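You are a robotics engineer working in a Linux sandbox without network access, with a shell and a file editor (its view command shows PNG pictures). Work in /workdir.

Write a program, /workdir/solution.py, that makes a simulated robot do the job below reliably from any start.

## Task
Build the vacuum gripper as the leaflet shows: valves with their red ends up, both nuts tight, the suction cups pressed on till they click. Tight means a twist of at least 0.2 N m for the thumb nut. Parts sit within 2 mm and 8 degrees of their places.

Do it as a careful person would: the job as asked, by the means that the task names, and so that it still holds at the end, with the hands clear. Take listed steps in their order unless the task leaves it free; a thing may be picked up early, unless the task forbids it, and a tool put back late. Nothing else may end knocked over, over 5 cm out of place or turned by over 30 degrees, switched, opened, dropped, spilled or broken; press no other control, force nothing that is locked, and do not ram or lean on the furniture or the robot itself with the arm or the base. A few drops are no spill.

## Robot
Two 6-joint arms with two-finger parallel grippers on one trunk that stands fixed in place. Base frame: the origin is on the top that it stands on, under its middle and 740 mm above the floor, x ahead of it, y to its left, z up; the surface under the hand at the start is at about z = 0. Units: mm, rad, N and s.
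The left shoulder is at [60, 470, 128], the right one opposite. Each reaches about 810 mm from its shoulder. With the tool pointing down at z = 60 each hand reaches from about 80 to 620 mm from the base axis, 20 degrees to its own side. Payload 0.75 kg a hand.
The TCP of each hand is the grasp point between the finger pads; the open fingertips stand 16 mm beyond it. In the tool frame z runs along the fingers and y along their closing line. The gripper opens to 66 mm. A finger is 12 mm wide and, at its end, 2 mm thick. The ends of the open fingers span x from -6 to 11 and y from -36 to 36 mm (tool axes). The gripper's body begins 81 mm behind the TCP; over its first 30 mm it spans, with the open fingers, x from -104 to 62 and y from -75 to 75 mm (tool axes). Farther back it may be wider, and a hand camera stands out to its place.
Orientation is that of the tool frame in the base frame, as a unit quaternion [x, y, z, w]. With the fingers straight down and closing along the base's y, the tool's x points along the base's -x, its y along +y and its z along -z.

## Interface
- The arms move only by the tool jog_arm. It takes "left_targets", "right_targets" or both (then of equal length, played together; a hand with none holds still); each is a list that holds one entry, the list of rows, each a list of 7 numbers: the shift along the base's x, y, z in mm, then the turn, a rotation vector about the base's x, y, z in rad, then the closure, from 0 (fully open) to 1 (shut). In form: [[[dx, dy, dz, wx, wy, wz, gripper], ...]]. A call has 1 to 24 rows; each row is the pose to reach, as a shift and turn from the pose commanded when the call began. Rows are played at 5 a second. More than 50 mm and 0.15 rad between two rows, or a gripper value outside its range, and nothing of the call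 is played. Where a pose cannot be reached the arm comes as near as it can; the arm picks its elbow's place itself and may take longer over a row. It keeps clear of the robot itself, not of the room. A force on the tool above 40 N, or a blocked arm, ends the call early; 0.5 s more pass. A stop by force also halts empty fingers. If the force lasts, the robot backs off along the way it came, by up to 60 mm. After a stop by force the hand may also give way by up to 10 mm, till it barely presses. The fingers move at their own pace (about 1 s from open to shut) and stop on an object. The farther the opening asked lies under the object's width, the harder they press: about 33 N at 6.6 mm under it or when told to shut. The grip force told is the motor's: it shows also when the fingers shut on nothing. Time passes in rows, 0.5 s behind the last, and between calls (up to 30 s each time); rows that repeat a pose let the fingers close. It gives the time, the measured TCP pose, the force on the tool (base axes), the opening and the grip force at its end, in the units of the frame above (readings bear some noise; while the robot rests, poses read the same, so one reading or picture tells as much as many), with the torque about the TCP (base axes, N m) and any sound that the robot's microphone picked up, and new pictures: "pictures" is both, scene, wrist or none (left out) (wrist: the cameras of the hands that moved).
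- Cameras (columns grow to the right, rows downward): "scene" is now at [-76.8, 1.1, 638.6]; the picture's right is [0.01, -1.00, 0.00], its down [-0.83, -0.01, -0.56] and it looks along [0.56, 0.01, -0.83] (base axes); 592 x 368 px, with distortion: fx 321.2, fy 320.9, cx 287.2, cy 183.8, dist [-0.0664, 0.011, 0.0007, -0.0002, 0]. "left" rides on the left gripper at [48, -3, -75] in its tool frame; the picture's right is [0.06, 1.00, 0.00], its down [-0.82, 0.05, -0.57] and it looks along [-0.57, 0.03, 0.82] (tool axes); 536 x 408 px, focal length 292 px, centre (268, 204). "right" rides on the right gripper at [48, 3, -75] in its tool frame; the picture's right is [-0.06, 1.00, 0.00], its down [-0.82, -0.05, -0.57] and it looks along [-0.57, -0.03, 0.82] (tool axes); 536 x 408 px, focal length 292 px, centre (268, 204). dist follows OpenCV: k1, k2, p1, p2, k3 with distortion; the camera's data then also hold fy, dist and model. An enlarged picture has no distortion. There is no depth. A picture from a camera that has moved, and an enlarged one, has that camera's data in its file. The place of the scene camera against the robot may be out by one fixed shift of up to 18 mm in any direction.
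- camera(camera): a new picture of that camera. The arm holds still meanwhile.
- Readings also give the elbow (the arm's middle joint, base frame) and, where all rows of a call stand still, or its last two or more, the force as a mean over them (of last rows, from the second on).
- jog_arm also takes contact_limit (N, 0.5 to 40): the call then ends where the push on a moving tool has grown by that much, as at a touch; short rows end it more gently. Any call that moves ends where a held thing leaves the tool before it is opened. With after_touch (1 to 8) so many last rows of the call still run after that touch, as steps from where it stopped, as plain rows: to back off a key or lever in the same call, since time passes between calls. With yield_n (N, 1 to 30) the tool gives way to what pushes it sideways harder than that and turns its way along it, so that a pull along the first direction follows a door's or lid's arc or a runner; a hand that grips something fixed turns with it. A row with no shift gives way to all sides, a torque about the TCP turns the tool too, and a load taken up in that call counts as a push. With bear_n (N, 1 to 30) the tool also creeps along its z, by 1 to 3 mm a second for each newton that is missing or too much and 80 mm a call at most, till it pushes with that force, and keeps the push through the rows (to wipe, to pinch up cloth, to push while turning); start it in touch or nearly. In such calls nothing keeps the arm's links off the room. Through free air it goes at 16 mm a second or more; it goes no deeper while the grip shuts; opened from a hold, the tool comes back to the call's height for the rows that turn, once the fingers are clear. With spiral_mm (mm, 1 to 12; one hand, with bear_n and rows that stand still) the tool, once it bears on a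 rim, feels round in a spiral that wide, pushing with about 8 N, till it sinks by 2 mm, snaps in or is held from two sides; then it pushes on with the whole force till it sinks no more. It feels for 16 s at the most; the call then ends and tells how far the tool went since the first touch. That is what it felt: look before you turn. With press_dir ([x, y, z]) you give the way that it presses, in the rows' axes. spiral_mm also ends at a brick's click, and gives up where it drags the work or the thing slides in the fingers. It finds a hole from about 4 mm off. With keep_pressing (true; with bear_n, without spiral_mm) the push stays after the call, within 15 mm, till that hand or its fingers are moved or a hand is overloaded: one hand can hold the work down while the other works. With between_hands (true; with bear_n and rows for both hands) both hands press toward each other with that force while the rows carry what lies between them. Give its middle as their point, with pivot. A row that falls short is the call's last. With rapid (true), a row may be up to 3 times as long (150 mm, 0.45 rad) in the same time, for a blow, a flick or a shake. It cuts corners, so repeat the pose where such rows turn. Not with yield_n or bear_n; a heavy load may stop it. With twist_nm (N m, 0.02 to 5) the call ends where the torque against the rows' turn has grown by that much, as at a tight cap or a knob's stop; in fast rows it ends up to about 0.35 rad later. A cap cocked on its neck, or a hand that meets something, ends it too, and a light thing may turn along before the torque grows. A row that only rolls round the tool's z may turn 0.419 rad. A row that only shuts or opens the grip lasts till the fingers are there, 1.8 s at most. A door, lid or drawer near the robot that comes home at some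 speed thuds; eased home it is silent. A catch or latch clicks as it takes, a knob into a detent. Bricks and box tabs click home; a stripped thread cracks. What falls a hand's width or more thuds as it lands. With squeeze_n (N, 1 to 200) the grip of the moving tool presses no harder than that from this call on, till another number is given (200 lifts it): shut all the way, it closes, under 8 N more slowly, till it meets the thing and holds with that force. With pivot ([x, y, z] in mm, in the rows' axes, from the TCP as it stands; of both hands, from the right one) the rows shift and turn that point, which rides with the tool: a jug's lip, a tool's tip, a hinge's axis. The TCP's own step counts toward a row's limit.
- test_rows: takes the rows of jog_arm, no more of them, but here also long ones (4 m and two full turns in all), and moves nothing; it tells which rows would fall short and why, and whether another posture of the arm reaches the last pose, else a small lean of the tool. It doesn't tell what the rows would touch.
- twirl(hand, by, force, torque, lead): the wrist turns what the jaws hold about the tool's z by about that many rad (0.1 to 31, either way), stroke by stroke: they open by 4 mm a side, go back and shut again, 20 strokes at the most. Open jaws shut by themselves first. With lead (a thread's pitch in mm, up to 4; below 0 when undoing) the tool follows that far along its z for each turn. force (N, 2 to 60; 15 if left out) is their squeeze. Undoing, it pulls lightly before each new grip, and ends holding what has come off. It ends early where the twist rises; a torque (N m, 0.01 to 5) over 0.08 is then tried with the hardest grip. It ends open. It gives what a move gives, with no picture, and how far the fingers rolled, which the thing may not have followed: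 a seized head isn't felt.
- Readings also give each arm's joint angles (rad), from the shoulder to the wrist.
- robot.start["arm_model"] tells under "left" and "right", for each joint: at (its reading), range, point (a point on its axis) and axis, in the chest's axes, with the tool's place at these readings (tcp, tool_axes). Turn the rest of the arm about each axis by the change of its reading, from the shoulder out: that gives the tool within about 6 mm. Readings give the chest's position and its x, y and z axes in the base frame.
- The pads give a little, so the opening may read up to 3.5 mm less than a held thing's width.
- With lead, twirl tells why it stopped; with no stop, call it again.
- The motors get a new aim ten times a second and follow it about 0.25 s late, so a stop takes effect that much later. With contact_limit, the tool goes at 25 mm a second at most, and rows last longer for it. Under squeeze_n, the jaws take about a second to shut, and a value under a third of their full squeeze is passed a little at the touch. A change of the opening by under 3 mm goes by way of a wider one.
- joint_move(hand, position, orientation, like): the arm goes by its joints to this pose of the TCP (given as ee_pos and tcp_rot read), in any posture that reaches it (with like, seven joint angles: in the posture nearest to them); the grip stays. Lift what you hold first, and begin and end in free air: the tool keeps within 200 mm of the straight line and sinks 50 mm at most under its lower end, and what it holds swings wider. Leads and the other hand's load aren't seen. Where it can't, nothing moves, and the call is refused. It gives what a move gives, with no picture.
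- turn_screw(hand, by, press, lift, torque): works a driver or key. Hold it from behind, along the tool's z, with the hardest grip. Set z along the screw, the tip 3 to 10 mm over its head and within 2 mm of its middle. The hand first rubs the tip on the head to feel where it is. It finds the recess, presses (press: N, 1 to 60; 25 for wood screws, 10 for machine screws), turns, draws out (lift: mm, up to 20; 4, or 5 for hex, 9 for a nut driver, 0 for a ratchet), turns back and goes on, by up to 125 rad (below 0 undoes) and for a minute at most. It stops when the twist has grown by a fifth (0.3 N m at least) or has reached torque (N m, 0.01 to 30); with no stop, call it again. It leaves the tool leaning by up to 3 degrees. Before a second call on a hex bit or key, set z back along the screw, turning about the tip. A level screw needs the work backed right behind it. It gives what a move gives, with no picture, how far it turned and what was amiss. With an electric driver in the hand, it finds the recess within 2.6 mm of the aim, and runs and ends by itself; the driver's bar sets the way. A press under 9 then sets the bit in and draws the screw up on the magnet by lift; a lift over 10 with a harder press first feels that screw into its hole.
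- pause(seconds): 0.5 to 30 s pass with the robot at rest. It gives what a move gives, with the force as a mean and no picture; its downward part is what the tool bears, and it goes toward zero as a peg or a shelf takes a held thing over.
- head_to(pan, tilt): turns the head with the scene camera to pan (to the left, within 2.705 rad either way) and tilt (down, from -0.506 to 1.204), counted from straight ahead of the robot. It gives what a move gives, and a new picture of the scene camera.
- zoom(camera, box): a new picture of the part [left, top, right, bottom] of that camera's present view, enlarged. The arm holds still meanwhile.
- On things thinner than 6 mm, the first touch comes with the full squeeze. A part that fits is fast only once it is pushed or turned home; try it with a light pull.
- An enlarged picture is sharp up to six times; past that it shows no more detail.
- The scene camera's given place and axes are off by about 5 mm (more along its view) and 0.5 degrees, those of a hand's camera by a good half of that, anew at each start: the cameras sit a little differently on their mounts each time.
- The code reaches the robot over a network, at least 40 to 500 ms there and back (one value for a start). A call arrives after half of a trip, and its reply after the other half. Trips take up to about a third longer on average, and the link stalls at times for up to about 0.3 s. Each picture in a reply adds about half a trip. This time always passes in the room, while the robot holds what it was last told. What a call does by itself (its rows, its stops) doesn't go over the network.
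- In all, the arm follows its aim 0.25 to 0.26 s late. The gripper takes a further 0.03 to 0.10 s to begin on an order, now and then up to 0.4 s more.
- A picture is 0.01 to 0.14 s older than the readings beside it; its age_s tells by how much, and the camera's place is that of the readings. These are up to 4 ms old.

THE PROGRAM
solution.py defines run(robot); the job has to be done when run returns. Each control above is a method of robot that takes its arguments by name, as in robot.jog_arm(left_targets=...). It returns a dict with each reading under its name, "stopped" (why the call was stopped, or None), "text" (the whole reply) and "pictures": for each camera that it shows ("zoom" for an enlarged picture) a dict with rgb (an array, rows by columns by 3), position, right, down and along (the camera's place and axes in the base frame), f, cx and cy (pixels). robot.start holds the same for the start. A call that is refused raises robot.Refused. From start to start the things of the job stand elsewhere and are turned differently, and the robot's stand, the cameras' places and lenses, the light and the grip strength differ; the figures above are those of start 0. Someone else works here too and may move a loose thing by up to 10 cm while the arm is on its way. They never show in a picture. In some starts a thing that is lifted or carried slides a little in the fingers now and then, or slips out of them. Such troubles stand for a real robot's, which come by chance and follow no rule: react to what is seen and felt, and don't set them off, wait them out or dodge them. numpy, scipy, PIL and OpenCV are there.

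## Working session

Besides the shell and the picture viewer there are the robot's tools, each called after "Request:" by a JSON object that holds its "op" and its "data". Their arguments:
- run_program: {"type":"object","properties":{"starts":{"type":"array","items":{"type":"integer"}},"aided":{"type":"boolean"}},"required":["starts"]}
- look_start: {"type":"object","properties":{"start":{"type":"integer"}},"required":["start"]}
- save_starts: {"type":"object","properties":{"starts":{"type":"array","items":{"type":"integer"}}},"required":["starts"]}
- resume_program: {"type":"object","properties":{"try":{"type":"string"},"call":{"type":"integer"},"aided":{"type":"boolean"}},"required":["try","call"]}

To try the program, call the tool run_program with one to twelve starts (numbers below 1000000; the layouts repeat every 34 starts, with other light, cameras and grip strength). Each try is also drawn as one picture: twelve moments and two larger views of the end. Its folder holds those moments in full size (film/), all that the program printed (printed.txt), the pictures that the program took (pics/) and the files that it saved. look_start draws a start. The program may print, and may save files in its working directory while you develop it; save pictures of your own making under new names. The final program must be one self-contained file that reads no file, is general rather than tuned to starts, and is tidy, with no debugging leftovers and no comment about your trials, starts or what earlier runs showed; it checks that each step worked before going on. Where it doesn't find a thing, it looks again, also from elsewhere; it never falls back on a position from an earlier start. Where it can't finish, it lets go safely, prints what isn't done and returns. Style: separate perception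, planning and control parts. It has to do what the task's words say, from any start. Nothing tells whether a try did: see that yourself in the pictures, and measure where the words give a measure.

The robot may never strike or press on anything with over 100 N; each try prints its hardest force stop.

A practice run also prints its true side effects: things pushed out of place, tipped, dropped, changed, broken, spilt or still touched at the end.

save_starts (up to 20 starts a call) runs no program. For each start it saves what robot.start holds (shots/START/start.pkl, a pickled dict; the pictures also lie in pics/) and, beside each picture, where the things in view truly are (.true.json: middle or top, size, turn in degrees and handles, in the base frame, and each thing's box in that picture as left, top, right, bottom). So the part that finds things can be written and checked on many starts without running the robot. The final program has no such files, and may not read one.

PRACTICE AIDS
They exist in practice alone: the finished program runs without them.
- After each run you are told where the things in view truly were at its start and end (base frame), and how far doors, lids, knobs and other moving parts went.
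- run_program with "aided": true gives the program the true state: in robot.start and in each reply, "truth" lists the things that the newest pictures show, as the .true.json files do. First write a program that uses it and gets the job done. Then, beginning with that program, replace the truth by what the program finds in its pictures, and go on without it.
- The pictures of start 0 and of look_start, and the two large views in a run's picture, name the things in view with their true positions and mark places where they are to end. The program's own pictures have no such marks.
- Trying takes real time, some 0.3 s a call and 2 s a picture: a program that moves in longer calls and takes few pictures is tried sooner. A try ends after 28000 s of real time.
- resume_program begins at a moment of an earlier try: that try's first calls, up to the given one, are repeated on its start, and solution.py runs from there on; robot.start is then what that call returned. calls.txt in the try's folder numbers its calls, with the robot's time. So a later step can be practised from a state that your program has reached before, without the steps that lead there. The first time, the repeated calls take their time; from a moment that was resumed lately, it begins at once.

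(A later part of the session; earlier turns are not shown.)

```bash
cd /workdir; cat src/f_job*; cat tools/harness.py; cat tools/exp_full.py tools/exp_drop.py tools/exp_cups.py
```

```text
class Assembler:
    """Carries out the leaflet's steps, and picks up the thread again after a setback."""
    MOST_SETBACKS = 12      # for one seat
    MOST_ACTIONS = 60       # for one seat
    MOST_TRIES = 5          # to seat a part in one hold
    MOST_LEEWAY = 6.0
    FULL_TWIST = 0.3        # N m on a nut, beyond the wrist's friction
    LEAST_TWIST = 0.22
    NUT_OPENING = NUT.widths[0] + 11

    def __init__(self, robot):
        self.robot = robot
        self.cell = Cell(robot)
        self.layout = self.cell.layout
        self.in_doubt = True        # whether the layout has to be surveyed anew
        self.slack_nut = None       # the seat of a nut that is on its thread, but not yet tight
        self.last_seen = None       # where a part was when it was last at hand
        self.searched_in_vain = False

    def run(self):
        progress, actions, setbacks = 0, 0, 0
        while self.undone() and actions < self.MOST_ACTIONS and setbacks < self.MOST_SETBACKS:
            try:
                for arm in self.cell.arms.values():
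                    self.check_hand(arm)
                self.act()
            except (Setback, self.robot.Refused) as trouble:
                print(f"Setback: {trouble}")
                trace("SETBACK", trouble, [(t["name"], t["centre"], t["tilt"]) for t in NOW["truth"] or [] if t["tilt"] > 10])
                self.in_doubt, setbacks = True, setbacks + 1
            actions += 1
            if len(self.layout.filled) > progress:
                progress, actions, setbacks = len(self.layout.filled), 0, 0
                self.layout.failed_grips, self.layout.leeway = [], 0.0
                self.searched_in_vain = False
            checkpoint(self)
        self.leave()
        print("Not done: " + ", ".join(self.undone()) if self.undone() else "The gripper is built.")

    def undone(self):
        return (["tightening a nut"] * (self.slack_nut is not None)
                + [seat.kind.name for seat in self.layout.open_seats()])

    def act(self):
        """Does the next thing that is due."""
        carrier = next((arm for arm in self.cell.arms.values() if arm.load), None)
        if self.in_doubt:
            self.cell.survey()
            self.in_doubt = False
        elif carrier:
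            self.deliver(carrier)
        elif self.slack_nut:
            self.screw_down(self.slack_nut)
        elif self.layout.due:
            self.fetch(self.layout.due)

    def leave(self):
        """Puts down what is still in a hand, and takes the hands away."""
        for arm in self.cell.arms.values():
            for _ in range(4):
                try:
                    self.check_hand(arm)
                    if arm.load:
                        arm.load.may_seat = False
                        self.deliver(arm)
                    else:
                        self.cell.park(arm)
                except (Setback, self.robot.Refused) as trouble:
                    print(f"Setback: {trouble}")

    def check_hand(self, arm):
        """Notices a part that has left the fingers, has shifted in them or is fast in its seat.
        Opens empty fingers."""
        load = arm.load
        if load and arm.opening < 2.5:
            print(f"Setback: the {load.part.kind.name} has slipped out of the {arm.name} hand")
            trace("LOST", load.part.kind.name, arm.tool[:3, 3])
            arm.load, self.last_seen, self.in_doubt = None, arm.tool[:3, 3], True
        elif load and self.may_be_fast(arm) and arm.is_held_down():
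            self.leave_seated(arm, load.seat)
        elif load and abs(arm.opening - load.opening) > 2.0:
            load.may_seat = False
        if arm.load is None and arm.closure == 1:
            arm.open_to(arm.opening + 12)

    def may_be_fast(self, arm):
        """Whether the hand holds a nut on its stud or a cup on its nipple."""
        seat = arm.load.seat
        miss = difference(arm.tool @ arm.load.held, self.layout.assembly @ seat.pose)
        return seat.kind in (NUT, *CUPS) and length(miss[:2]) < 8 and miss[2] < seat.entry + 4

    # ---- taking a part

    def fetch(self, kind):
        """Goes for a part of a kind. If it isn't as it was last seen, that is only noted."""
        cell, layout = self.cell, self.layout
        parts = [part for part in layout.loose if part.kind is kind]
        if not parts or len(parts) < len(layout.open_seats(kind)) and not self.searched_in_vain:
            return self.search(kind)
        for part in parts:
            if part.is_astray and not part.seen_closely:
                return self.look_at(part)
        plan = plan_next_pickup(cell.models, layout, kind)
        if plan is None:
            return self.reconsider(parts)
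        try:
            self.go_for(cell.arms[plan.arm], plan)
        except Setback:
            layout.failed_grips.append(plan.tool)
            raise

    def search(self, kind):
        """Looks for a missing part, first where one was last at hand. It could be in the way."""
        near = self.layout.assembly[:3, 3] if self.last_seen is None else self.last_seen
        self.searched_in_vain = not self.cell.search(kind, near)
        if self.searched_in_vain:
            raise Setback(f"a {kind.name} is nowhere to be seen")

    def reconsider(self, parts):
        """For parts that no hand can take: a closer look, then less room for the hand."""
        unsure = [part for part in parts if not part.seen_closely]
        if unsure:
            self.look_at(unsure[0])
        elif self.layout.leeway < self.MOST_LEEWAY:
            self.layout.leeway += self.MOST_LEEWAY / 4
            trace("LEEWAY", self.layout.leeway)
        else:
            self.layout.failed_grips.clear()
            raise Setback(f"no hand can take the {parts[0].kind.name} where it is")

    def go_for(self, arm, plan):
        cell, kind, self.last_seen = self.cell, plan.part.kind, plan.part.middle
        trace("FETCH", kind.name, plan.arm, "tilt %.0f" % np.degrees(plan.hold.tilt), plan.hold.width, plan.gap, plan.part.rest, plan.part.middle.round(), "seat", plan.seat.pose[:2, 3])
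        arm.set_opening(FULL_OPENING)
        cell.travel(arm, plan_hover(arm.model, self.layout, plan))
        part = cell.inspect(plan.part, arm.look())
        source = min(like_poses(kind, part.pose),
                     key=lambda pose: length(difference(pose, plan.source)[3:]))
        change = difference(source, plan.source)
        trace("   seen", change * [1, 1, 1, 57, 57, 57], part.rest, part.score)
        if length(change[:3]) < 8 and length(change[3:]) < 0.25:
            self.take(arm, replace(plan, part=part, source=source))

    def look_at(self, part):
        self.last_seen = part.middle
        picture = self.cell.view_of(part.middle, 65 if part.kind in SMALL_KINDS else 110)
        self.cell.inspect(part, picture)

    def take(self, arm, plan):
        kind, hold, goal = plan.part.kind, plan.hold, plan.tool
        sidestep = None
        if kind in SMALL_KINDS:
            sidestep, _ = plan_sidestep(plan.open_hand, self.layout.obstacles())
            trace("   sidestep in", sidestep, _) if sidestep is not None else 0
        arm.open_to(hold.width + 2 * plan.gap)
        reached = arm.descend(goal, sidestep, 1.0 if kind is NUT else 1.5)
        x, _, z, _, turn, _ = difference(inverse(arm.tool) @ goal, np.eye(4))
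        if not reached or not arm.grip(kind.squeeze, hold.width):
            trace("   missed", reached, arm.opening, difference(arm.tool, goal)[:3], arm.force)
            raise Setback(f"the fingers don't get hold of the {kind.name}")
        trace("   gripped", arm.opening, np.array([x, z, turn * 57]))
        self.layout.loose.remove(plan.part)
        held = pose_of((x, 0, z), (0, turn, 0)) @ inverse(hold.tool)
        arm.load = Load(Part(kind, plan.source), plan.seat, goal, held, hold.width, arm.opening)
        if kind not in SMALL_KINDS:
            arm.rise(30, 8.0)
            self.cell.locate_assembly(self.cell.close_up(), self.layout.assembly[:3, 3])

    # ---- putting it in its place

    def deliver(self, arm):
        """Takes the part in a hand to its seat or, if the hold won't do for that, to the bench.
        If the pictures there call for more than a small correction, that is only noted."""
        cell, layout, load = self.cell, self.layout, arm.load
        kind = load.part.kind
        load.tries += 1
        load.may_seat &= load.tries <= self.MOST_TRIES
        to_seat, target = plan_placing(cell.models, arm.name, layout, load, arm.joints[5])
        seat = load.seat if to_seat else None
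        planned = target @ inverse(load.held)
        trace("DELIVER", kind.name, "seat" if seat else "bench", target[:3, 3].round(), "lean %.0f" % np.degrees(lean_of(target)), "tool %.0f" % (180 - np.degrees(lean_of(planned))), load.tries)
        cell.travel(arm, shifted(planned, (seat.entry + 13 if seat else 25) * UP))
        picture = arm.look()
        held = Search(picture, kind).in_hand(arm.tool, load.held)
        load.held = load.held if held is None else held
        if arm.opening < 2.5:
            return
        if seat and kind in SMALL_KINDS:
            picture.cover(kind.shape, arm.tool @ load.held, 4)
            target = shifted(target, cell.locate_assembly(picture, target[:3, 3]))
        goal = target @ inverse(load.held)
        change = difference(goal, planned)
        if load.tries < 2 * self.MOST_TRIES and (length(change[:3]) > 5 or length(change[3:]) > 0.07):
            return
        if seat is None:
            self.put_down(arm, goal, target)
        elif kind is NUT:
            self.start_nut(arm, goal, seat)
        elif kind in CUPS:
            self.press_on(arm, goal, seat)
        elif kind in SMALL_KINDS:
            self.insert(arm, goal, seat)
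        else:
            self.lay_on(arm, target, seat)

    def let_go(self, arm):
        load, arm.load = arm.load, None
        self.last_seen = arm.tool[:3, 3]
        arm.open_to(max(load.width, arm.opening) + 2 * RELEASE_GAP)
        arm.rise(HOVER)

    def put_down(self, arm, goal, target):
        kind = arm.load.part.kind
        arm.settle(shifted(goal, 12 * UP), 2.0, 3.0)
        if arm.lower(goal, 0.0, 5.0) > 7 and arm.load.tries < 2 * self.MOST_TRIES:
            raise Setback(f"the {kind.name} meets something before it is down")
        self.let_go(arm)
        self.layout.loose.append(Part(kind, target))

    def insert(self, arm, goal, seat):
        """Lowers a cartridge or a valve into its pocket."""
        arm.settle(shifted(goal, (seat.entry + 4) * UP))
        if arm.lower(goal, 0.8, 10.0, 4.0) < seat.entry / 2:
            self.leave_seated(arm, seat)

    def press_on(self, arm, goal, seat):
        """Presses a cup onto its nipple until it clicks."""
        arm.settle(shifted(goal, (seat.entry + 4) * UP))
        arm.lower(goal, -5.0, 18.0)
        if arm.clicked:
            self.leave_seated(arm, seat)

    def lay_on(self, arm, target, seat):
        """Lays the gasket or the plate over the studs, by the scene camera."""
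        load = arm.load
        for _ in range(2):
            arm.settle(shifted(target @ inverse(load.held), (seat.entry + 5) * UP))
            pose = find_layer(self.cell.close_up(), seat.kind, arm.tool @ load.held)
            if pose is None:
                return
            load.held = inverse(arm.tool) @ pose
        goal = target @ inverse(load.held)
        arm.settle(shifted(goal, (seat.entry + 4) * UP))
        if arm.lower(goal, 0.8, 7.0, 4.0) < seat.entry / 2:
            self.leave_seated(arm, seat)

    def leave_seated(self, arm, seat):
        """Lets go of a part in its seat. A nut is still to be tightened."""
        if seat.kind is NUT:
            arm.load, self.slack_nut = None, seat
            self.layout.filled.append(seat)
            arm.open_to(self.NUT_OPENING)
        else:
            self.let_go(arm)
            self.confirm(arm, seat)

    def confirm(self, arm, seat):
        """Counts a seat as filled once a picture shows its part in it."""
        pose = self.layout.assembly @ seat.pose
        if seat.kind in SMALL_KINDS:
            seated = shows_seated(arm.look(), seat, self.layout) or shows_seated(
                self.cell.view_of(pose[:3, 3], 90), seat, self.layout)
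        else:
            seated = shows_seated(self.cell.close_up(), seat, self.layout)
        trace("   seated", seated, truth_near(Part(seat.kind, pose)))
        if not seated:
            raise Setback(f"the {seat.kind.name} isn't in its place")
        self.layout.filled.append(seat)
        self.in_doubt = seat.kind is PLATE      # the stands are in view now

    # ---- the nuts

    def stroke_at(self, arm, seat):
        stroke = plan_stroke(arm.model, self.layout, seat)
        if stroke is None:
            raise Setback("there is no room to turn a nut")
        return stroke

    def start_nut(self, arm, goal, seat):
        """Sets a nut on its stud and gives it its first turn under a light push, so that its
        thread catches. Each further try aims a little to another side."""
        stroke, load = self.stroke_at(arm, seat), arm.load
        aside = 1.5 * about_z(2.4 * load.misses)[:, 0] * (load.misses > 1)
        goal = shifted(goal, aside)
        arm.settle(shifted(goal, (seat.entry + 4) * UP))
        height = arm.lower(goal, seat.entry - 5, 4.0, 2.0)
        trace("   nut set", difference(arm.tool, goal)[:3], arm.reply[arm.name + "_ft_force"], stroke.first, stroke.last)
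        arm.roll(stroke.last - arm.joints[5], goal[:3, 3] + (height - 1.5) * UP)
        load.misses += 1

    def reach_nut(self, seat):
        """Gives an arm whose open fingers stand upright about the nut on a stud."""
        cell, centre = self.cell, nut_grip(self.layout, seat)
        arm = min(cell.arms.values(), key=lambda arm: length(arm.tool[:3, 3] - centre))
        if length((arm.tool[:3, 3] - centre)[:2]) > 12 or arm.tool[2, 3] > centre[2] + 20:
            arm = min(cell.arms.values(), key=lambda arm: (
                plan_stroke(arm.model, self.layout, seat) is None, remoteness(arm.model, centre)))
            arm.set_opening(self.NUT_OPENING)
            cell.travel(arm, shifted(self.stroke_at(arm, seat).tool, HOVER * UP))
            cell.locate_assembly(arm.look(), centre)
        goal = self.stroke_at(arm, seat).at(arm.joints[5])
        arm.move(shifted(goal, 3 * UP), 8.0)
        arm.settle(goal, 2.0, 3.5)
        return arm

    def screw_down(self, seat):
        """Runs a nut down in fast strokes with a light grip, then pulls it tight."""
        arm = self.reach_nut(seat)
        stroke, centre = self.stroke_at(arm, seat), nut_grip(self.layout, seat)
        friction, turned, tight = [0.05], 0.0, False
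        while turned < 65 and not tight:
            arm.roll(stroke.first - arm.joints[5], centre)
            trace("   back", arm.tool[:3, 3] - centre, "lean %.1f" % (180 - np.degrees(lean_of(arm.tool))))
            if length(arm.tool[:3, 3] - centre) > 4:
                arm.settle(stroke.tool, 2.0, 3.0)
            if not arm.grip(15, NUT.widths[0]):
                break
            stopped = arm.roll(stroke.last - arm.joints[5], centre - 2 * UP, twist_nm=0.12)
            turned += arm.joints[5] - stroke.first
            twist = arm.twist
            trace("   forth", arm.tool[:3, 3] - centre, "lean %.1f" % (180 - np.degrees(lean_of(arm.tool))), "turned %.1f twist %.2f" % (turned, twist), arm.reply[arm.name + "_ft_force"], arm.opening)
            arm.open_to(self.NUT_OPENING)
            if not stopped and twist < np.median(friction) + 0.12:
                friction.append(twist)
            else:
                tight = self.pull_tight(arm, seat, float(np.median(friction)))
                turned += 2.0
        arm.open_to(self.NUT_OPENING)
        arm.rise(HOVER)
        self.slack_nut = None
        self.layout.filled.remove(seat)
        if not tight:
            raise Setback("a nut hasn't gone down its stud")
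        self.confirm(arm, seat)

    def pull_tight(self, arm, seat, friction):
        """Tells whether a nut has become tight. Where the fingers slip before it has its full
        twist, they take it anew, and in the end a smaller margin will do."""
        best = 0.0
        for _ in range(3):
            best = max(best, self.pull(arm, seat, friction))
            if not 0.1 < best < self.FULL_TWIST:
                break
        return best > self.LEAST_TWIST

    def pull(self, arm, seat, friction):
        """Turns a nut in small steps with the hardest grip. Gives the twist that it has borne."""
        stroke = self.stroke_at(arm, seat)
        start = max(stroke.first, min(arm.joints[5], stroke.last - 1.6))
        arm.settle(stroke.at(start) @ pose_of((-PAD_MIDDLE / 2, 0, 0)), 1.0)
        arm.grip(200, NUT.widths[0])
        twists, borne = [0.0], [0.0]
        while (max(borne) < self.FULL_TWIST and np.argmax(borne) > len(borne) - 9
               and arm.joints[5] < stroke.last):
            if arm.jog([np.r_[0, 0, 0, 0.07 * arm.command[:3, 2]]]):
                break
            twists.append(arm.twist - friction)
            borne.append(min(twists[-2:]))
            trace("      pull", arm.tool[:3, 3] - nut_grip(self.layout, seat), "%.3f" % arm.joints[5], arm.twist, arm.opening, arm.reply[arm.name + "_ft_force"])
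        trace("   tighten", np.array(twists), friction)
        arm.open_to(self.NUT_OPENING)
        return max(borne)


def run(robot):
    Assembler(robot).run()


# ---- development harness
import os, pickle, time, traceback
np.set_printoptions(precision=2, suppress=True, linewidth=220)
LOG = open("log.txt", "w")
NOW = {"t": 0.0, "calls": 0, "truth": None, "pics": 0}


def trace(*what):
    print("%6.1f #%d" % (NOW["t"], NOW["calls"]), *[round(x, 2) if isinstance(x, float) else x for x in what], file=LOG, flush=True)


def show(name, picture, *things):
    im = picture.rgb.copy()
    for k, (shape, view) in enumerate(things):
        _, px, _ = projected_contour(picture, shape, view)
        for (u, v), ok in zip(px, picture.shows(px)):
            if ok:
                im[int(v), int(u)] = [(255, 255, 0), (0, 255, 0), (255, 0, 255)][k % 3]
    cv2.imwrite("o_%04d_%s.jpg" % (NOW["calls"], name.replace(" ", "_")), im[..., ::-1], [cv2.IMWRITE_JPEG_QUALITY, 92])


class Counting:
    def __init__(self, robot):
        self._robot, self.start, self.Refused = robot, robot.start, robot.Refused

    def __getattr__(self, name):
        def call(**kw):
            r = getattr(self._robot, name)(**kw)
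            NOW["calls"] += 1
            NOW["t"] = r.get("time_s", NOW["t"])
            NOW["truth"] = r.get("truth", NOW["truth"])
            extra = [l for l in r["text"].split("\n") if not l.startswith(("stops so far", "left_", "right_", "time_s", "chest", "head pan", "left joints", "right joints"))]
            if name not in ("camera", "zoom") and (extra or r["stopped"]):
                trace("   [%s]" % name, r["stopped"], " | ".join(extra)[:400])
            return r
        return call


Picture.__getstate__ = lambda s: {k: v for k, v in s.__dict__.items() if k not in ("rgb", "smooth", "shades", "covered")}
Picture.__copy__ = lambda s: (lambda p: (p.__dict__.update(s.__dict__), p)[1])(Picture.__new__(Picture))


class Saver(pickle.Pickler):
    def persistent_id(self, o):
        if isinstance(o, Counting): return "robot"
        if isinstance(o, Kind): return "kind:" + o.name
        if isinstance(o, Seat) and o in SEATS: return "seat:%d" % SEATS.index(o)
        if isinstance(o, type) and o.__name__ in globals() and globals()[o.__name__] is o and o.__module__ == Part.__module__: return "class:" + o.__name__


def checkpoint(obj):
    with open("state_%d.pkl" % NOW["calls"], "wb") as f:
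        Saver(f).dump((obj, NOW["calls"]))


def restore(path, robot):
    class Loader(pickle.Unpickler):
        def persistent_load(self, p):
            if p == "robot": return robot
            if p.startswith("seat:"): return SEATS[int(p[5:])]
            if p.startswith("class:"): return globals()[p[6:]]
            return next(k for k in globals().values() if isinstance(k, Kind) and k.name == p[5:])
    obj, NOW["calls"] = Loader(open(path, "rb")).load()
    obj.layout.__dict__.setdefault("failed_grips", [])
    obj.layout.__dict__.setdefault("leeway", 0.0)
    return obj


def truth_near(part):
    c = part.middle
    t = min(NOW["truth"] or [], key=lambda t: length(np.array(t["centre"]) - c), default=None)
    return None if t is None else (t["name"][:9], (np.array(t["centre"]) - c).round(1).tolist(), t["tilt"])


def run(robot):
    job = Assembler(Counting(robot))
    try:
        job.run()
    except Exception:
        trace("CRASH", traceback.format_exc())
        raise
    trace("END", job.undone(), "cpu", time.process_time())


START = int(os.getcwd().split('start')[1])
RUN = int(os.path.basename(os.getcwd()).split('_')[0])
RNG = np.random.default_rng(START + 1000 * RUN)
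CHANCE = {EJECTOR: 0.4, FILTER: 0.4, VALVE: 0.6, GASKET: 0.45, PLATE: 0.45, NUT: 0.6, LARGE_CUP: 0.6, SMALL_CUP: 0.5}
DROPS = {k: int(RNG.integers(sum(s.kind is k for s in SEATS))) for k in CHANCE if RNG.random() < CHANCE[k]}
_follow = Arm.follow
JOB = []


def follow(self, path):
    load = self.load
    if load and load.tries == 1 and len(path) > 6 and load.part.kind in DROPS:
        kind = load.part.kind
        if sum(s.kind is kind for s in JOB[0].layout.filled) >= DROPS[kind]:
            del DROPS[kind]
            k = int(RNG.integers(max(2, len(path) // 4), len(path)))
            _follow(self, path[:k])
            at = self.tool[:3, 3]
            self.set_opening(self.opening + 14)
            _follow(self, path[k:k + 3])
            self.rise(25)
            self.closure = 1.0
            self.jog([np.zeros(6)])
            trace("DROPPED", kind.name, at.round(), k, len(path))
            raise Setback("test drop")
    _follow(self, path)


Arm.follow = follow


def run(robot):
    job = Assembler(Counting(robot))
    JOB.append(job)
    trace("DROPS", {k.name: n for k, n in DROPS.items()})
    try:
        job.run()
    except Exception:
        trace("CRASH", traceback.format_exc())
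        raise
    trace("END", job.undone(), "cpu", time.process_time())


START = int(os.getcwd().split('start')[1])
RUN = int(os.path.basename(os.getcwd()).split('_')[0])
RNG = np.random.default_rng(START + 1000 * RUN)
JOB, LEFT, DONE = [], [], set()
_follow, _obstacles, _act, _deliver = Arm.follow, Layout.obstacles, Assembler.act, Assembler.deliver


def obstacles(self, but=None):
    keep = self.loose
    self.loose = keep + LEFT
    try:
        return _obstacles(self, but)
    finally:
        self.loose = keep


def act(self):
    L = self.layout
    while not self.in_doubt and L.due in (EJECTOR, FILTER, VALVE, NUT):
        kind = L.due
        L.filled += L.open_seats(kind)
        LEFT.extend(p for p in L.loose if p.kind is kind)
        L.loose = [p for p in L.loose if p.kind is not kind]
    _act(self)


def deliver(self, arm):
    L, load = self.layout, arm.load
    if load.part.kind is GASKET and "gasket" not in DONE:
        DONE.add("gasket")
        ob = L.obstacles()
        for _ in range(3000):
            pose = upright(RNG.uniform(120, 480), RNG.uniform(-400, 400), 0, RNG.uniform(-3.2, 3.2))
            tool = shifted(pose @ inverse(load.held), 9 * UP)
            if posture_cost(arm.model, tool) < 1.5 and ob.distances(carry(pose, GASKET.shape.skin)).min() > 6:
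                self.cell.travel(arm, shifted(tool, 20 * UP))
                arm.move(tool)
                self.let_go(arm)
                trace("DROPPED gasket flat", pose[:3, 3])
                raise Setback("test drop")
    _deliver(self, arm)


def follow(self, path):
    load = self.load
    if load and load.tries == 1 and len(path) > 6 and load.part.kind in CUPS:
        L = JOB[0].layout
        over = [k for k, q in enumerate(path) if k > 1 and (abs(carry(inverse(L.assembly), self.model.tool(q)[:3, 3])[:2]) < (105, 45)).all()]
        if len(L.filled) not in DONE and over:
            DONE.add(len(L.filled))
            k = int(over[RNG.integers(len(over))])
            _follow(self, path[:k + 1])
            at = self.tool[:3, 3]
            self.set_opening(self.opening + 14)
            aside = np.r_[RNG.normal(0, 15, 2), 8]
            self.move(shifted(self.tool, aside)) if False else _follow(self, straight_path(self.model, self.tool, shifted(self.tool, aside), 30.0))
            _follow(self, straight_path(self.model, self.tool, shifted(self.tool, 30 * UP), 15.0))
            self.closure = 1.0
            self.jog([np.zeros(6)])
            trace("DROPPED", load.part.kind.name, at.round(), k, len(path))
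            raise Setback("test drop")
    _follow(self, path)


Arm.follow, Layout.obstacles, Assembler.act, Assembler.deliver = follow, obstacles, act, deliver


def run(robot):
    job = Assembler(Counting(robot))
    JOB.append(job)
    try:
        job.run()
    except Exception:
        trace("CRASH", traceback.format_exc())
        raise
    trace("END", job.undone(), "cpu", time.process_time())
```

```bash
cd /workdir; cat src/c2_finding*
```

```text
def stitched(tiles):
    """One picture from enlarged pictures that share a camera."""
    f = np.mean([tile.f for tile in tiles])
    low = np.min([-tile.centre / tile.f for tile in tiles], axis=0) * f
    high = np.max([(tile.size - tile.centre) / tile.f for tile in tiles], axis=0) * f
    size = tuple(int(n) for n in high - low)
    total, weight = np.zeros((size[1], size[0], 3), np.float32), np.zeros(size[::-1], np.float32)
    for tile in tiles:
        scale = f / tile.f
        warp = np.c_[scale * np.eye(2), -low - 0.5 - scale * (tile.centre - 0.5)]
        inner = cv2.distanceTransform(np.pad(np.ones(tile.size[::-1] - 2, np.uint8), 1),
                                      cv2.DIST_C, 3) ** 2
        share = cv2.warpAffine(inner, warp, size)
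        total += cv2.warpAffine(tile.rgb, warp, size, flags=cv2.INTER_CUBIC) * share[..., None]
        weight += share
    axes = tiles[0].read_pose
    picture = Picture(dict(rgb=total / np.maximum(weight, 1e-6)[..., None], f=f, cx=-low[0],
                           cy=-low[1], position=axes[:3, 3], right=axes[:3, 0], down=axes[:3, 1],
                           along=axes[:3, 2]), tiles[0].tone)
    picture.covered[weight < 1] = 1
    return picture


def edge_maps(image, shown):
    """For eight directions, how clearly an edge runs across each near each pixel."""
    gradients = [cv2.Sobel(np.log(image + 10), cv2.CV_32F, *order) / 8 for order in ((1, 0), (0, 1))]
    maps = []
    for angle in np.arange(8) * np.pi / 8:
        c, s = float(np.cos(angle)), float(np.sin(angle))
        across = np.linalg.norm(gradients[0] * c + gradients[1] * s, axis=2)
        along = np.linalg.norm(gradients[1] * c - gradients[0] * s, axis=2)
        edges = np.clip((across - along) / 0.05, 0, 1) * shown
        edges = cv2.GaussianBlur(cv2.dilate(edges, np.ones((2, 2))), (0, 0), 1.0)
        maps.append(edges - cv2.blur(edges, (15, 15)))
    return maps


def search_large(picture, kind, poses, extent, cell):
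    """Slides each of the poses, which share a place, over a view from above by up to `extent`
    along x and y. Gives the poses at which edges and colour agree best with the kind."""
    level = carry(poses[0], (0, 0, min(kind.height, 10) if kind is not HOUSING else 23))[2]
    middle, slide, rim = poses[0][:2, 3], (np.array(extent) / cell).astype(int), int(150 / cell)
    x, y = (middle[i] + cell * np.arange(-slide[i] - rim, slide[i] + rim + 1) for i in (0, 1))
    pixels = picture.pixel(np.dstack([*np.meshgrid(x, y), np.full((len(y), len(x)), level)]))
    shown = cv2.erode(picture.shows(pixels).astype(np.float32), np.ones((3, 3)))
    blur = 0.4 * cell * picture.f / length(picture.pose[:3, 3] - poses[0][:3, 3])
    maps = edge_maps(picture.sample(cv2.GaussianBlur(picture.smooth, (0, 0), blur), pixels), shown)
    spots = np.array([(*port, 12) for port in PORTS] if kind is PLATE else
                     [(x, y, 3) for x in (-100, 0, 100) for y in (-50, 50)])
    if kind.colour:
        colour = shown * picture.sample(picture.colour(kind.colour).astype(np.float32), pixels)
        maps.append(10 * (cv2.blur(colour, (5, 5)) - (kind is PLATE) * cv2.blur(colour, (17, 17))))

    def flat(points):
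        return (picture.on_level(picture.pixel(points), level)[:, :2] - middle) / cell + rim

    found = []
    for pose in poses:
        points, tangents = (column[::3] for column in kind.shape.contour(picture.view_of(pose)))
        places = flat(carry(pose, points))
        run = flat(carry(pose, points + tangents)) - places
        channels = np.round(np.arctan2(run[:, 0], -run[:, 1]) / (np.pi / 8)) % 8
        marks = np.c_[channels, places]
        if kind.colour:
            marks = np.r_[marks, np.c_[np.full(len(spots), 8), flat(carry(pose, spots))]]
        score = np.zeros(2 * slide[::-1] + 1, np.float32)
        for channel, column, row in np.round(marks).astype(int).clip(0, 2 * rim):
            score += maps[channel][row:row + score.shape[0], column:column + score.shape[1]]
        _, best, _, place = cv2.minMaxLoc(score)
        found.append((best, shifted(pose, (*(cell * (place - slide)), 0))))
    return [pose for _, pose in sorted(found, key=lambda entry: -entry[0])]


LOOSE = np.array([10, 10, 10, 0.08, 0.08, 0.08])


def find_large(picture, kind, poses, extent, cell=2.5, spread=LOOSE):
    """The best fit of the housing, gasket or plate among the results of a search."""
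    reach = 4.5 * picture.f / length(picture.pose[:3, 3] - poses[0][:3, 3])
    fits = [fit_shape(picture, kind.shape, picture.view_of(pose), spread, max(reach, 4))
            for pose in search_large(picture, kind, poses, extent, cell)[:4]]
    best = max(fits, key=lambda fit: fit.matched)
    for factor in (2, 1, 3):
        if best.share < 0.88:
            again = fit_shape(picture, kind.shape, best.view, spread, max(factor * reach, 4))
            best = max(best, again, key=lambda fit: fit.matched)
    return best


def find_anywhere(picture, kind, level):
    """Looks for the housing, gasket or plate all over the bench, then again where it may be."""
    if kind is not GASKET:
        picture = copy.copy(picture)
        picture.covered = picture.covered | cv2.morphologyEx(
            picture.colour(GASKET.colour), cv2.MORPH_OPEN, np.ones((9, 9)))
    turn = 2 * np.pi if kind is HOUSING else np.pi
    poses = [upright(280, 0, level, yaw) for yaw in np.arange(0, turn, 0.06)]
    tried, fits = [], []
    for rough in search_large(picture, kind, poses, (280, 520), 3.5):
        if len(tried) < 3 and not any(map(is_sure, fits)) and all(
                length((rough - other)[:2, 3]) > 40 for other in tried):
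            tried.append(rough)
            fits.append(find_near(picture, kind, rough, 15, flips=(0, np.pi)) if kind is HOUSING
                        else find_leaning(picture, kind, rough, 15))
    return max(fits, key=lambda fit: (is_sure(fit), fit.merit))


def find_near(picture, kind, pose, extent, flips=(0,), spread=LOOSE):
    poses = [pose @ upright(0, 0, 0, flip + yaw)
             for flip in flips for yaw in np.linspace(-0.09, 0.09, 7)]
    return find_large(picture, kind, poses, (extent, extent), spread=spread)


def find_leaning(picture, kind, pose, extent):
    """Looks near a pose for the gasket or the plate, which may lean on something."""
    best = find_near(picture, kind, pose, extent)
    toward_camera = picture.pose[:3, 3] - pose[:3, 3]
    for lean, bearing in itertools.product((0.1, 0.25, 0.45), np.arange(4) * np.pi / 2):
        if best.share < 0.88:
            leaning = pose @ pose_of(turn=lean * about_z(bearing)[:, 1])
            sunk = max(-carry(leaning, kind.shape.corners)[:, 2].min(), 0)
            leaning = shifted(leaning, sunk * toward_camera / toward_camera[2])
            best = max(best, find_near(picture, kind, leaning, extent), key=lambda fit: fit.merit)
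    return best


def is_sure(fit, least=60):
    return fit.matched >= least and fit.share > 0.7


CLEAR = 0.85    # the score of a small part that leaves no doubt


def window(image, middle, half, border=0):
    """The square of the image around a pixel, filled with `border` beyond the image."""
    move = np.float32([[1, 0, half - int(middle[0])], [0, 1, half - int(middle[1])]])
    return cv2.warpAffine(image, move, (2 * half + 1,) * 2, flags=cv2.INTER_NEAREST,
                          borderValue=border)


def leaning_poses(kind, lean):
    """The ways in which a part with this lean touches the level z = 0, with its middle over the
    origin."""
    if 0 < lean < np.pi:
        spins, yaws = (0, np.pi / 2)[:len(kind.widths)], np.arange(20) * np.pi / 10
    else:
        spins, yaws = [0], [0] if kind.is_round else np.arange(12) * np.pi / 12
    for spin, yaw in itertools.product(spins, yaws):
        turn = about_z(yaw) @ about_y(lean) @ about_z(spin)
        x, y, _ = turn[:, 2] * kind.height / 2
        yield pose_of((-x, -y, -(kind.shape.corners @ turn[2]).min()), turn)


def fit_part(picture, kind, pose, spread, reach=6.0, frame=None, among=()):
    """Fits a part near a pose, maybe among convex bodies that hide some of it.
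    Gives its pose and the fit."""
    shape = kind.shape.among(carry(inverse(pose), corners) for corners in among)
    fit = fit_shape(picture, shape, picture.view_of(pose), spread, reach, kind.tint, kind.grain,
                    frame)
    return picture.pose @ fit.view, fit


def best_first(parts):
    return sorted(parts, key=lambda part: -part.score)


def disc(radius):
    return cv2.getStructuringElement(cv2.MORPH_ELLIPSE, (2 * int(radius + 0.5) + 1,) * 2)


class Search:
    """Looks for a kind of small part in a picture. Without reliefs, it rests on the bench."""
    SLANTS = (0.35, 0.7, 1.0, 1.9, 2.25, 2.7)   # of a part that leans on something

    def __init__(self, picture, kind, reliefs=()):
        self.picture, self.kind, self.reliefs = copy.copy(picture), kind, reliefs
        mask = picture.colour(kind.colour)
        self.marker = picture.colour(kind.marker.colour) if kind.marker else None
        if kind is EJECTOR:
            mask |= self.marker & cv2.morphologyEx(mask, cv2.MORPH_CLOSE, np.ones((31, 31)))
        elif kind is NUT:
            mask |= cv2.dilate(self.marker, disc(1)) & cv2.dilate(mask, np.ones((31, 31)))
        mask = cv2.morphologyEx(mask, cv2.MORPH_CLOSE, np.ones((3, 3)))
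        self.mask = cv2.morphologyEx(mask, cv2.MORPH_OPEN, np.ones((3, 3)))

    def all_parts(self):
        """The parts that show, each as its silhouette gives it."""
        picture, kind, found = self.picture, self.kind, []
        _, _, blobs, centres = cv2.connectedComponentsWithStats(self.mask & (1 - picture.covered))
        for (_, _, width, height, area), pixel in zip(blobs[1:], centres[1:] + 0.5):
            spot = picture.on_level(pixel, 0)
            expected = (kind.widths[0] * picture.f / length(spot - picture.pose[:3, 3])) ** 2
            if not 0.3 * expected < area < 10 * expected or not -60 < spot[0] < 750:
                continue
            for _ in range(1 + int(area / expected / 0.9)):
                part = self._resting(pixel, max(width, height) // 2)
                if part.score > 0.4:
                    found.append(part)
                if part.score < 0.55:
                    break
                picture.cover(kind.shape, part.pose, 1)
        return found

    def _resting(self, pixel, slide):
        best = Part(self.kind, np.eye(4), -1.0)
        for lean, doubt in zip(self.kind.rests, (0, 0.08, 0.06)):
            if best.score < 0.9:
                part = self._silhouettes(lean, pixel, slide)[0]
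                part.score -= doubt
                best = best_first((best, part))[0]
        return best

    def _silhouettes(self, lean, pixel, slide):
        """The parts with a given lean that best explain the colours near a pixel."""
        parts = [self._match(self._placed(rest, pixel, level), slide)
                 for rest in leaning_poses(self.kind, lean) for level in self._levels(rest, pixel)]
        parts = [self._match(part.pose, slide // 3) for part in best_first(parts)[:6]]
        for part in parts:
            part.score -= self._marker_fault(part)
        return best_first(parts)

    def _placed(self, pose, pixel, level):
        """The pose, shifted to show its middle at a pixel and to rest on a level."""
        part = Part(self.kind, pose)
        return shifted(pose, self.picture.on_level(pixel, level + part.middle[2] - part.foot)
                       - part.middle)

    def _levels(self, pose, pixel):
        """The levels at which a part, turned like the pose and seen at a pixel, would rest."""
        if not self.reliefs:
            return [0.0]
        part, levels = Part(self.kind, pose), np.arange(80.0)
        points = (carry(pose, self.kind.shape.skin) - part.middle) * (0.8, 0.8, 1)
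        centres = self.picture.on_level(pixel, levels[:, None] + part.middle[2] - part.foot)
        rises = [relief.supports(points + centres[:, None]) for relief in self.reliefs]
        return np.unique(np.concatenate([np.round(levels + rise)[abs(rise) < abs(rise).min() + 0.8]
                                         for rise in rises]))

    def _stencil(self, pose, pixel):
        """Where a part shows its colours, as a square picture around a pixel, and half its side."""
        shape, eye = self.kind.shape, self.picture.pose[:3, 3]
        solids = sorted(shape.solids, key=lambda solid: -length(carry(pose, solid.middle) - eye))
        outlines = [self.picture.pixel(carry(pose, solid.corners)) - pixel for solid in solids]
        half = int(min(1.3 * max(abs(outline).max() for outline in outlines), 300)) + 3
        inside = np.zeros((2 * half + 1,) * 2, np.uint8)
        for solid, outline in zip(solids, outlines):
            hull = cv2.convexHull((16 * ((0.99 - 1 / half) * outline + half)).astype(np.int32))
            cv2.fillConvexPoly(inside, hull, int(solid in shape.outlined), shift=4)
        return inside, half

    def _match(self, pose, slide):
        """Slides a pose by some pixels to where its silhouette best fills the mask."""
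        picture, part = self.picture, Part(self.kind, pose)
        pixel = picture.pixel(part.middle)
        inside, half = self._stencil(pose, pixel)
        around = cv2.dilate(inside, np.ones((half // 5 * 2 + 3,) * 2)) - inside
        seen = 1 - window(picture.covered, pixel, half + slide, 1).astype(np.float32)
        filled = window(self.mask, pixel, half + slide) * seen
        within, beside, visible = (
            cv2.matchTemplate(image, template.astype(np.float32), cv2.TM_CCORR)
            for image, template in ((filled, inside), (filled, around), (seen, inside)))
        score = within / np.maximum(visible, 0.75 * inside.sum()) - 0.6 * beside / around.sum()
        _, value, _, place = cv2.minMaxLoc(score)
        pixel = np.floor(pixel) + 0.5 + place - slide
        level = min(self._levels(pose, pixel), key=lambda level: abs(level - part.foot))
        return Part(self.kind, self._placed(pose, pixel, level), value)

    def _marker_fault(self, part):
        """How badly the marker's colour is missing where it should show, or shows elsewhere."""
        picture, kind, view = self.picture, self.kind, self.picture.view_of(part.pose)
        if kind.marker is None:
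            return 0.0
        whole, expected, body = (picture.mask_of(shape, view)
                                 for shape in (kind.shape, kind.marker.shape, kind.marker.body))
        if kind.marker.is_behind(inverse(view)[:3, 3]):
            expected &= 1 - body
        if kind is NUT and part.rest == "upright":      # its collar is in the shade
            whole = body
        x, y, width, height = cv2.boundingRect(whole)
        area = np.s_[max(y - 1, 0):y + height + 1, max(x - 1, 0):x + width + 1]
        near = disc(1.5 * picture.f / max(view[2, 3], 40))
        inner = cv2.erode(whole[area], near) & (1 - picture.covered[area])
        seen, expected = self.marker[area], expected[area]
        agreed = (seen & cv2.dilate(expected, near)) + (expected & cv2.dilate(seen, near))
        slack = 0.03 * inner.sum() + 1
        return 0.3 * float(1 - ((agreed * inner).sum() + slack)
                           / (((seen + expected) * inner).sum() + slack))

    def _filling(self, part):
        """How well a part's silhouette is filled with its colours, and nothing around it."""
        pixel = np.floor(self.picture.pixel(part.middle)) + 0.5
        inside, half = self._stencil(part.pose, pixel)
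        around = cv2.dilate(inside, disc(half / 5 + 1)) - cv2.dilate(inside, disc(half / 20))
        seen, filled = 1 - window(self.picture.covered, pixel, half, 1), window(self.mask, pixel, half)
        within, beside = ((filled & region & seen).sum() / ((region & seen).sum() + 1)
                          for region in (inside, around))
        return float(within - beside)

    def _judged(self, pose, fit):
        """The part, scored by its edges and its colours; these count less where they are dim."""
        part = Part(self.kind, pose, seen_closely=True)
        edges = fit.matched / max(fit.visible, 0.4 * len(self.kind.shape.contour(fit.view)[0]), 1)
        part.score = (0.6 * edges + 0.4 * max(self._filling(part), edges - 0.3)
                      - 0.7 * self._marker_fault(part))
        part.fit, part.terms = fit, (edges, self._filling(part), self._marker_fault(part))  # dev
        return part

    def refined(self, part, bodies, loosely=False):
        """A part placed exactly by its edges, and judged by these and by its colours."""
        rise, give = (2.5 if part.foot > 5 else 1.2), (0.03 if part.is_astray else 0.005)
        spin = 0.01 if self.kind.is_round and part.is_level else 0.2
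        spread = (4, 4, 4, 0.2, 0.2, 0.2) if loosely else (3, 3, rise, give, give, spin)
        bodies = [corners for corners in bodies
                  if length(part.middle.clip(corners.min(0), corners.max(0)) - part.middle) < 30]
        return self._judged(*fit_part(self.picture, self.kind, part.pose, spread, 7,
                                      pose_of(part.middle), bodies))

    def examine(self, sighting, bodies, may_lean):
        """The pose that best explains a sighting: a resting one or, failing that, a slanted one."""
        pixel = self.picture.pixel(sighting.middle)
        slide = int(8 * self.picture.f / length(sighting.middle - self.picture.pose[:3, 3]))
        found = best_first(self.refined(part, bodies) for lean in self.kind.rests
                           for part in self._silhouettes(lean, pixel, slide)[:3])[:1]
        if found[0].score < CLEAR and may_lean:
            guesses = best_first(part for lean in self.SLANTS if lean < self.kind.rests[-1]
                                 for part in self._silhouettes(lean, pixel, slide)[:2])
            for guess in guesses[:8] + found[:1]:
                part = self.refined(self.refined(guess, bodies, True), bodies, True)
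                part.score -= 0.08 + 0.15 * self._is_end_on(part.pose)
                found.append(part)
        return best_first(found)[0]

    def _is_end_on(self, pose):
        """Whether a plain cylinder is seen along its axis. An end alone looks just like that."""
        view = self.picture.view_of(pose)
        return self.kind in (FILTER, VALVE) and abs(unit(view[:3, 3]) @ view[:3, 2]) > 0.96

    def in_hand(self, tool, held):
        """A part's pose in the tool's frame, near `held` or slid from there between the fingers.
        None if the picture doesn't bear out any."""
        kind, top = self.kind, carry(held, (0, 0, self.kind.height))
        spread = (2, 0.4, 2.5, 0.08 if kind.has_thin_rim else 0.004, 0.08, 0.004)
        sways = (0, -0.2, 0.2) if kind.has_thin_rim else (0,)
        found, to_beat = None, 0.4
        for swing, down, sway in itertools.product((0, -0.2, 0.2, -0.45, 0.45), (0, -5, 5), sways):
            slid = pose_of((0, 0, down)) @ turn_about(top, (sway, swing, 0)) @ held
            pose, fit = fit_part(self.picture, kind, tool @ slid, spread, 8,
                                 tool @ pose_of(top + (0, 0, down)))
            score = self._judged(pose, fit).score if kind in SMALL_KINDS else fit.share
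            turn = length(difference(pose, tool @ held)[3:])
            if score - 0.3 * turn > to_beat and fit.matched > 15 and not (
                    turn > 0.1 and self._is_end_on(pose)):
                found, to_beat = inverse(tool) @ pose, score - 0.3 * turn + 0.08
                best = fit  # dev
            to_beat = max(to_beat, 0.55)
            if to_beat > CLEAR:
                break
        trace("   held", kind.name, *(() if found is None else (carry(found, (0, 0, kind.height)) - top, difference(found, held)[3:] * 57, best.matched, best.visible, to_beat)))
        show("held " + kind.name, self.picture, (kind.shape, self.picture.view_of(tool @ (held if found is None else found))))
        return found


def bench_share(picture, spot, radius):
    """How much of a circle on the bench shows the bare bench or a stand."""
    pixels = picture.pixel(ring(spot[0], spot[1], 0, radius))
    return float(picture.sample(picture.colour("bench, wood"), pixels[None]).mean())


def blobs_of(picture, colour, closing):
    """The convex outlines, in pixels, of the regions of a colour, the largest first."""
    mask = picture.colour(colour) & (1 - picture.covered)
    mask = cv2.morphologyEx(mask, cv2.MORPH_OPEN, np.ones((3, 3)))
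    mask = cv2.morphologyEx(mask, cv2.MORPH_CLOSE, np.ones((closing, closing)))
    outlines, _ = cv2.findContours(mask, cv2.RETR_EXTERNAL, cv2.CHAIN_APPROX_SIMPLE)
    outlines = sorted(outlines, key=cv2.contourArea, reverse=True)
    return [cv2.convexHull(outline)[:, 0] + 0.5 for outline in outlines if len(outline) > 3]


def find_prisms(picture, colour, height, least_area):
    """Upright bodies of a colour and height, such as bins and stands."""
    prisms = []
    for outline in blobs_of(picture, colour, 5):
        foot, top = (picture.on_level(outline, z)[:, :2].astype(np.float32) for z in (0, height))
        area, corners = cv2.intersectConvexConvex(foot, top)
        if least_area < area < 60000 and corners[:, 0, 0].min() > -50:
            corners = cv2.approxPolyDP(corners, 2.0, True)[:, 0]
            prisms.append(Shape([[(x, y, z) for x, y in corners for z in (0, height)]]))
    return prisms


def find_stands(picture):
    """The stands; of one that is partly hidden, the piece that shows."""
    stands = []
    for prism in find_prisms(picture, STAND.colour, STAND_HEIGHT, 1500):
        middle, sides, angle = cv2.minAreaRect(prism.corners[:, :2].astype(np.float32))
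        pose = upright(*middle, 0, np.radians(angle + 90 * np.argmax(sides)))
        pose, fit = fit_part(picture, STAND, pose, (8, 8, 1, 0.003, 0.003, 0.05), 10)
        trace("   stand", np.array(sides), pose[:3, 3], fit.matched, fit.visible)
        if is_sure(fit, 150):
            prism = Shape(bulk=[carry(pose, solid.corners) for solid in STAND.shape.solids])
        stands.append(prism)
    return stands


LEAFLET_LEAN, LEAFLET_HEIGHT, EASEL_DEPTH, WALL_GAP, BIN_HEIGHT = 0.51, 300.0, 190.0, 225.0, 75.0


def find_leaflet(picture):
    """The leaflet at the back of the bench; and, with some margin, its easel and the wall."""
    for outline in blobs_of(picture, "white", 9)[:3]:
        foot = picture.on_level(outline, 0)
        if foot[:, 0].min() < 400 or np.ptp(foot[:, 1]) < 250:
            continue
        front = foot[foot[:, 0] < foot[:, 0].min() + 100]
        ends = front[[np.argmin(front[:, 0] + sign * front[:, 1]) for sign in (1, -1)]]
        across = ends[1] - ends[0]
        frame, width = upright(*ends.mean(axis=0), np.arctan2(-across[0], across[1])), length(across)
        sheet = block(2, 0, 4, width, 0, LEAFLET_HEIGHT) @ about_y(LEAFLET_LEAN).T
        easel = np.r_[sheet * (1, 1 + 10 / width, 1) + (-8, 0, 0),
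                      rectangle(EASEL_DEPTH, 0, 0, 4, width + 10)]
        wall = block(WALL_GAP + 25, 0, 50, 1500, 0, 800)
        return [Shape([carry(frame, sheet)]), Shape(bulk=[carry(frame, easel), carry(frame, wall)])]
    return []


def find_furniture(picture):
    """The leaflet, the wall and the bins. What has colours like those of the parts is outlined."""
    return find_leaflet(picture) + find_prisms(picture, "red", BIN_HEIGHT, 2500)


def without(picture, parts, shapes=()):
    """The picture with parts and other shapes left out."""
    picture = copy.copy(picture)
    for part in parts:
        picture.cover(part.kind.shape, part.pose, 3)
    for shape in shapes:
        picture.cover(shape, np.eye(4), 4)
    return picture


KNOBS = {PLATE: Shape(bulk=[solid.corners for solid in PLATE.shape.outlined]),
         HOUSING: Shape(bulk=[AIR_FITTING])}


def clear_view(picture, kind, layout):
    """The picture without the known things that could hide a small part of a kind, or be taken
    for one."""
    known = layout.exposed + [part for part in layout.loose if part.kind in SMALL_KINDS
                              and part.kind is not kind and part.score > 0.65]
    unlike = [part for part in known if {part.kind, kind} == set(CUPS)]
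    cleared = without(picture, unlike)
    if unlike:
        in_front = cv2.dilate(picture.colour(kind.colour), disc(3))
        cleared.covered = picture.covered | cleared.covered & (1 - in_front)
    shapes = [shape for shape in layout.furniture if shape.outlined]
    return without(cleared, [part for part in known if part not in unlike],
                   shapes if kind in (*CUPS, EJECTOR) else shapes + [layout.trunk])


def without_knobs(picture, layout):
    picture = copy.copy(picture)
    for part in layout.large_parts:
        if part.kind in KNOBS:
            picture.cover(KNOBS[part.kind], part.pose, 3)
    return picture


def find_parts(picture, kind, layout, raised=False):
    """The loose parts of a kind that the layout doesn't know yet, the clearest first.
    If `raised`, small ones may also rest on the assembly or on something else."""
    if kind not in SMALL_KINDS:
        fit = find_anywhere(picture, kind, STAND_HEIGHT)
        return [Part(kind, picture.pose @ fit.view, fit.share)] if is_sure(fit) else []
    picture, large = clear_view(picture, kind, layout), layout.large_parts
    room = Obstacles(layout.furniture + [layout.trunk], [])
    found = [part for part in Search(without(picture, large), kind).all_parts()
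             if abs(part.middle[1]) < 580 and bench_share(picture, part.middle, 32) > 0.25
             and room.distances(part.middle[None])[0] > 3]
    if raised:
        supports = Obstacles(layout.stands, large + layout.exposed)
        found += [part for part in Search(without_knobs(picture, layout), kind,
                                          layout.reliefs()).all_parts()
                  if supports.distances(part.middle[None])[0] < 30]
    distinct = []
    for part in best_first(found):
        sight = unit(part.middle - picture.pose[:3, 3])
        apart = [length(np.cross(other.middle - part.middle, sight)) for other in distinct]
        if min(apart, default=np.inf) > 11 and not any(map(part.is_near, layout.loose)):
            distinct.append(part)
    return distinct


def find_again(picture, part, layout):
    """A loose part as a hand's camera shows it, at or near its last place; None if it's gone."""
    kind = part.kind
    if kind not in SMALL_KINDS:
        fit = find_leaning(picture, kind, part.pose, 20)
        show("sight " + kind.name, picture, (kind.shape, fit.view))
        trace("   refined", fit.matched, fit.visible)
        return Part(kind, picture.pose @ fit.view, fit.share, True) if is_sure(fit) else None
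    search = Search(clear_view(picture, kind, layout), kind, layout.reliefs())
    bodies = layout.bodies()
    best = search.refined(part, bodies)
    if best.score < CLEAR - 0.12 * part.seen_closely:
        sightings = sorted(find_parts(picture, kind, layout, raised=True),
                           key=lambda other: length(other.middle - part.middle))
        for other in sightings[:3]:
            if best.score < 0.55 or length((other.middle - part.middle)[:2]) < 20:
                room = layout.obstacles().distances(other.middle[None])[0]
                best = best_first((best, search.examine(other, bodies, room < 0.8 * kind.height)))[0]
    show("sight " + kind.name, search.picture, (kind.shape, best.fit.view))
    trace("   refined", (best.middle - part.middle), "lean %.0f" % np.degrees(lean_of(best.pose)), best.fit.matched, best.fit.visible, np.array(best.terms), best.score)
    return best if best.score > 0.55 else None


def find_layer(picture, kind, pose):
    """The gasket or the plate near a pose, in the scene camera's picture; None if unclear."""
    found, fit = fit_part(picture, kind, pose, (3, 3, 1.5, 0.01, 0.01, 0.02), 7)
    trace("   layer", difference(found, pose) * [1, 1, 1, 57, 57, 57], fit.matched, fit.visible)
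    show("layer", picture, (kind.shape, fit.view))
    return found if fit.share > 0.6 else None


def shows_seated(picture, seat, layout):
    """Whether the picture shows a part in its seat."""
    if picture is None:
        return False
    kind, pose = seat.kind, layout.assembly @ seat.pose
    found, fit = fit_part(picture, kind, pose, (2, 2, 2, 0.02, 0.02, 0.02), 7,
                          among=layout.bodies() if kind in SMALL_KINDS else ())
    miss = difference(found, pose)
    trace("   in seat", miss * [1, 1, 1, 57, 57, 57], fit.matched, fit.visible)
    show("seated " + kind.name, picture, (kind.shape, fit.view))
    return (fit.share > 0.55 and fit.matched > 15 and length(miss[:2]) < 4 and abs(miss[2]) < 3.5
            and length(miss[3:5]) < (0.1 if kind in SMALL_KINDS else 0.03))
```

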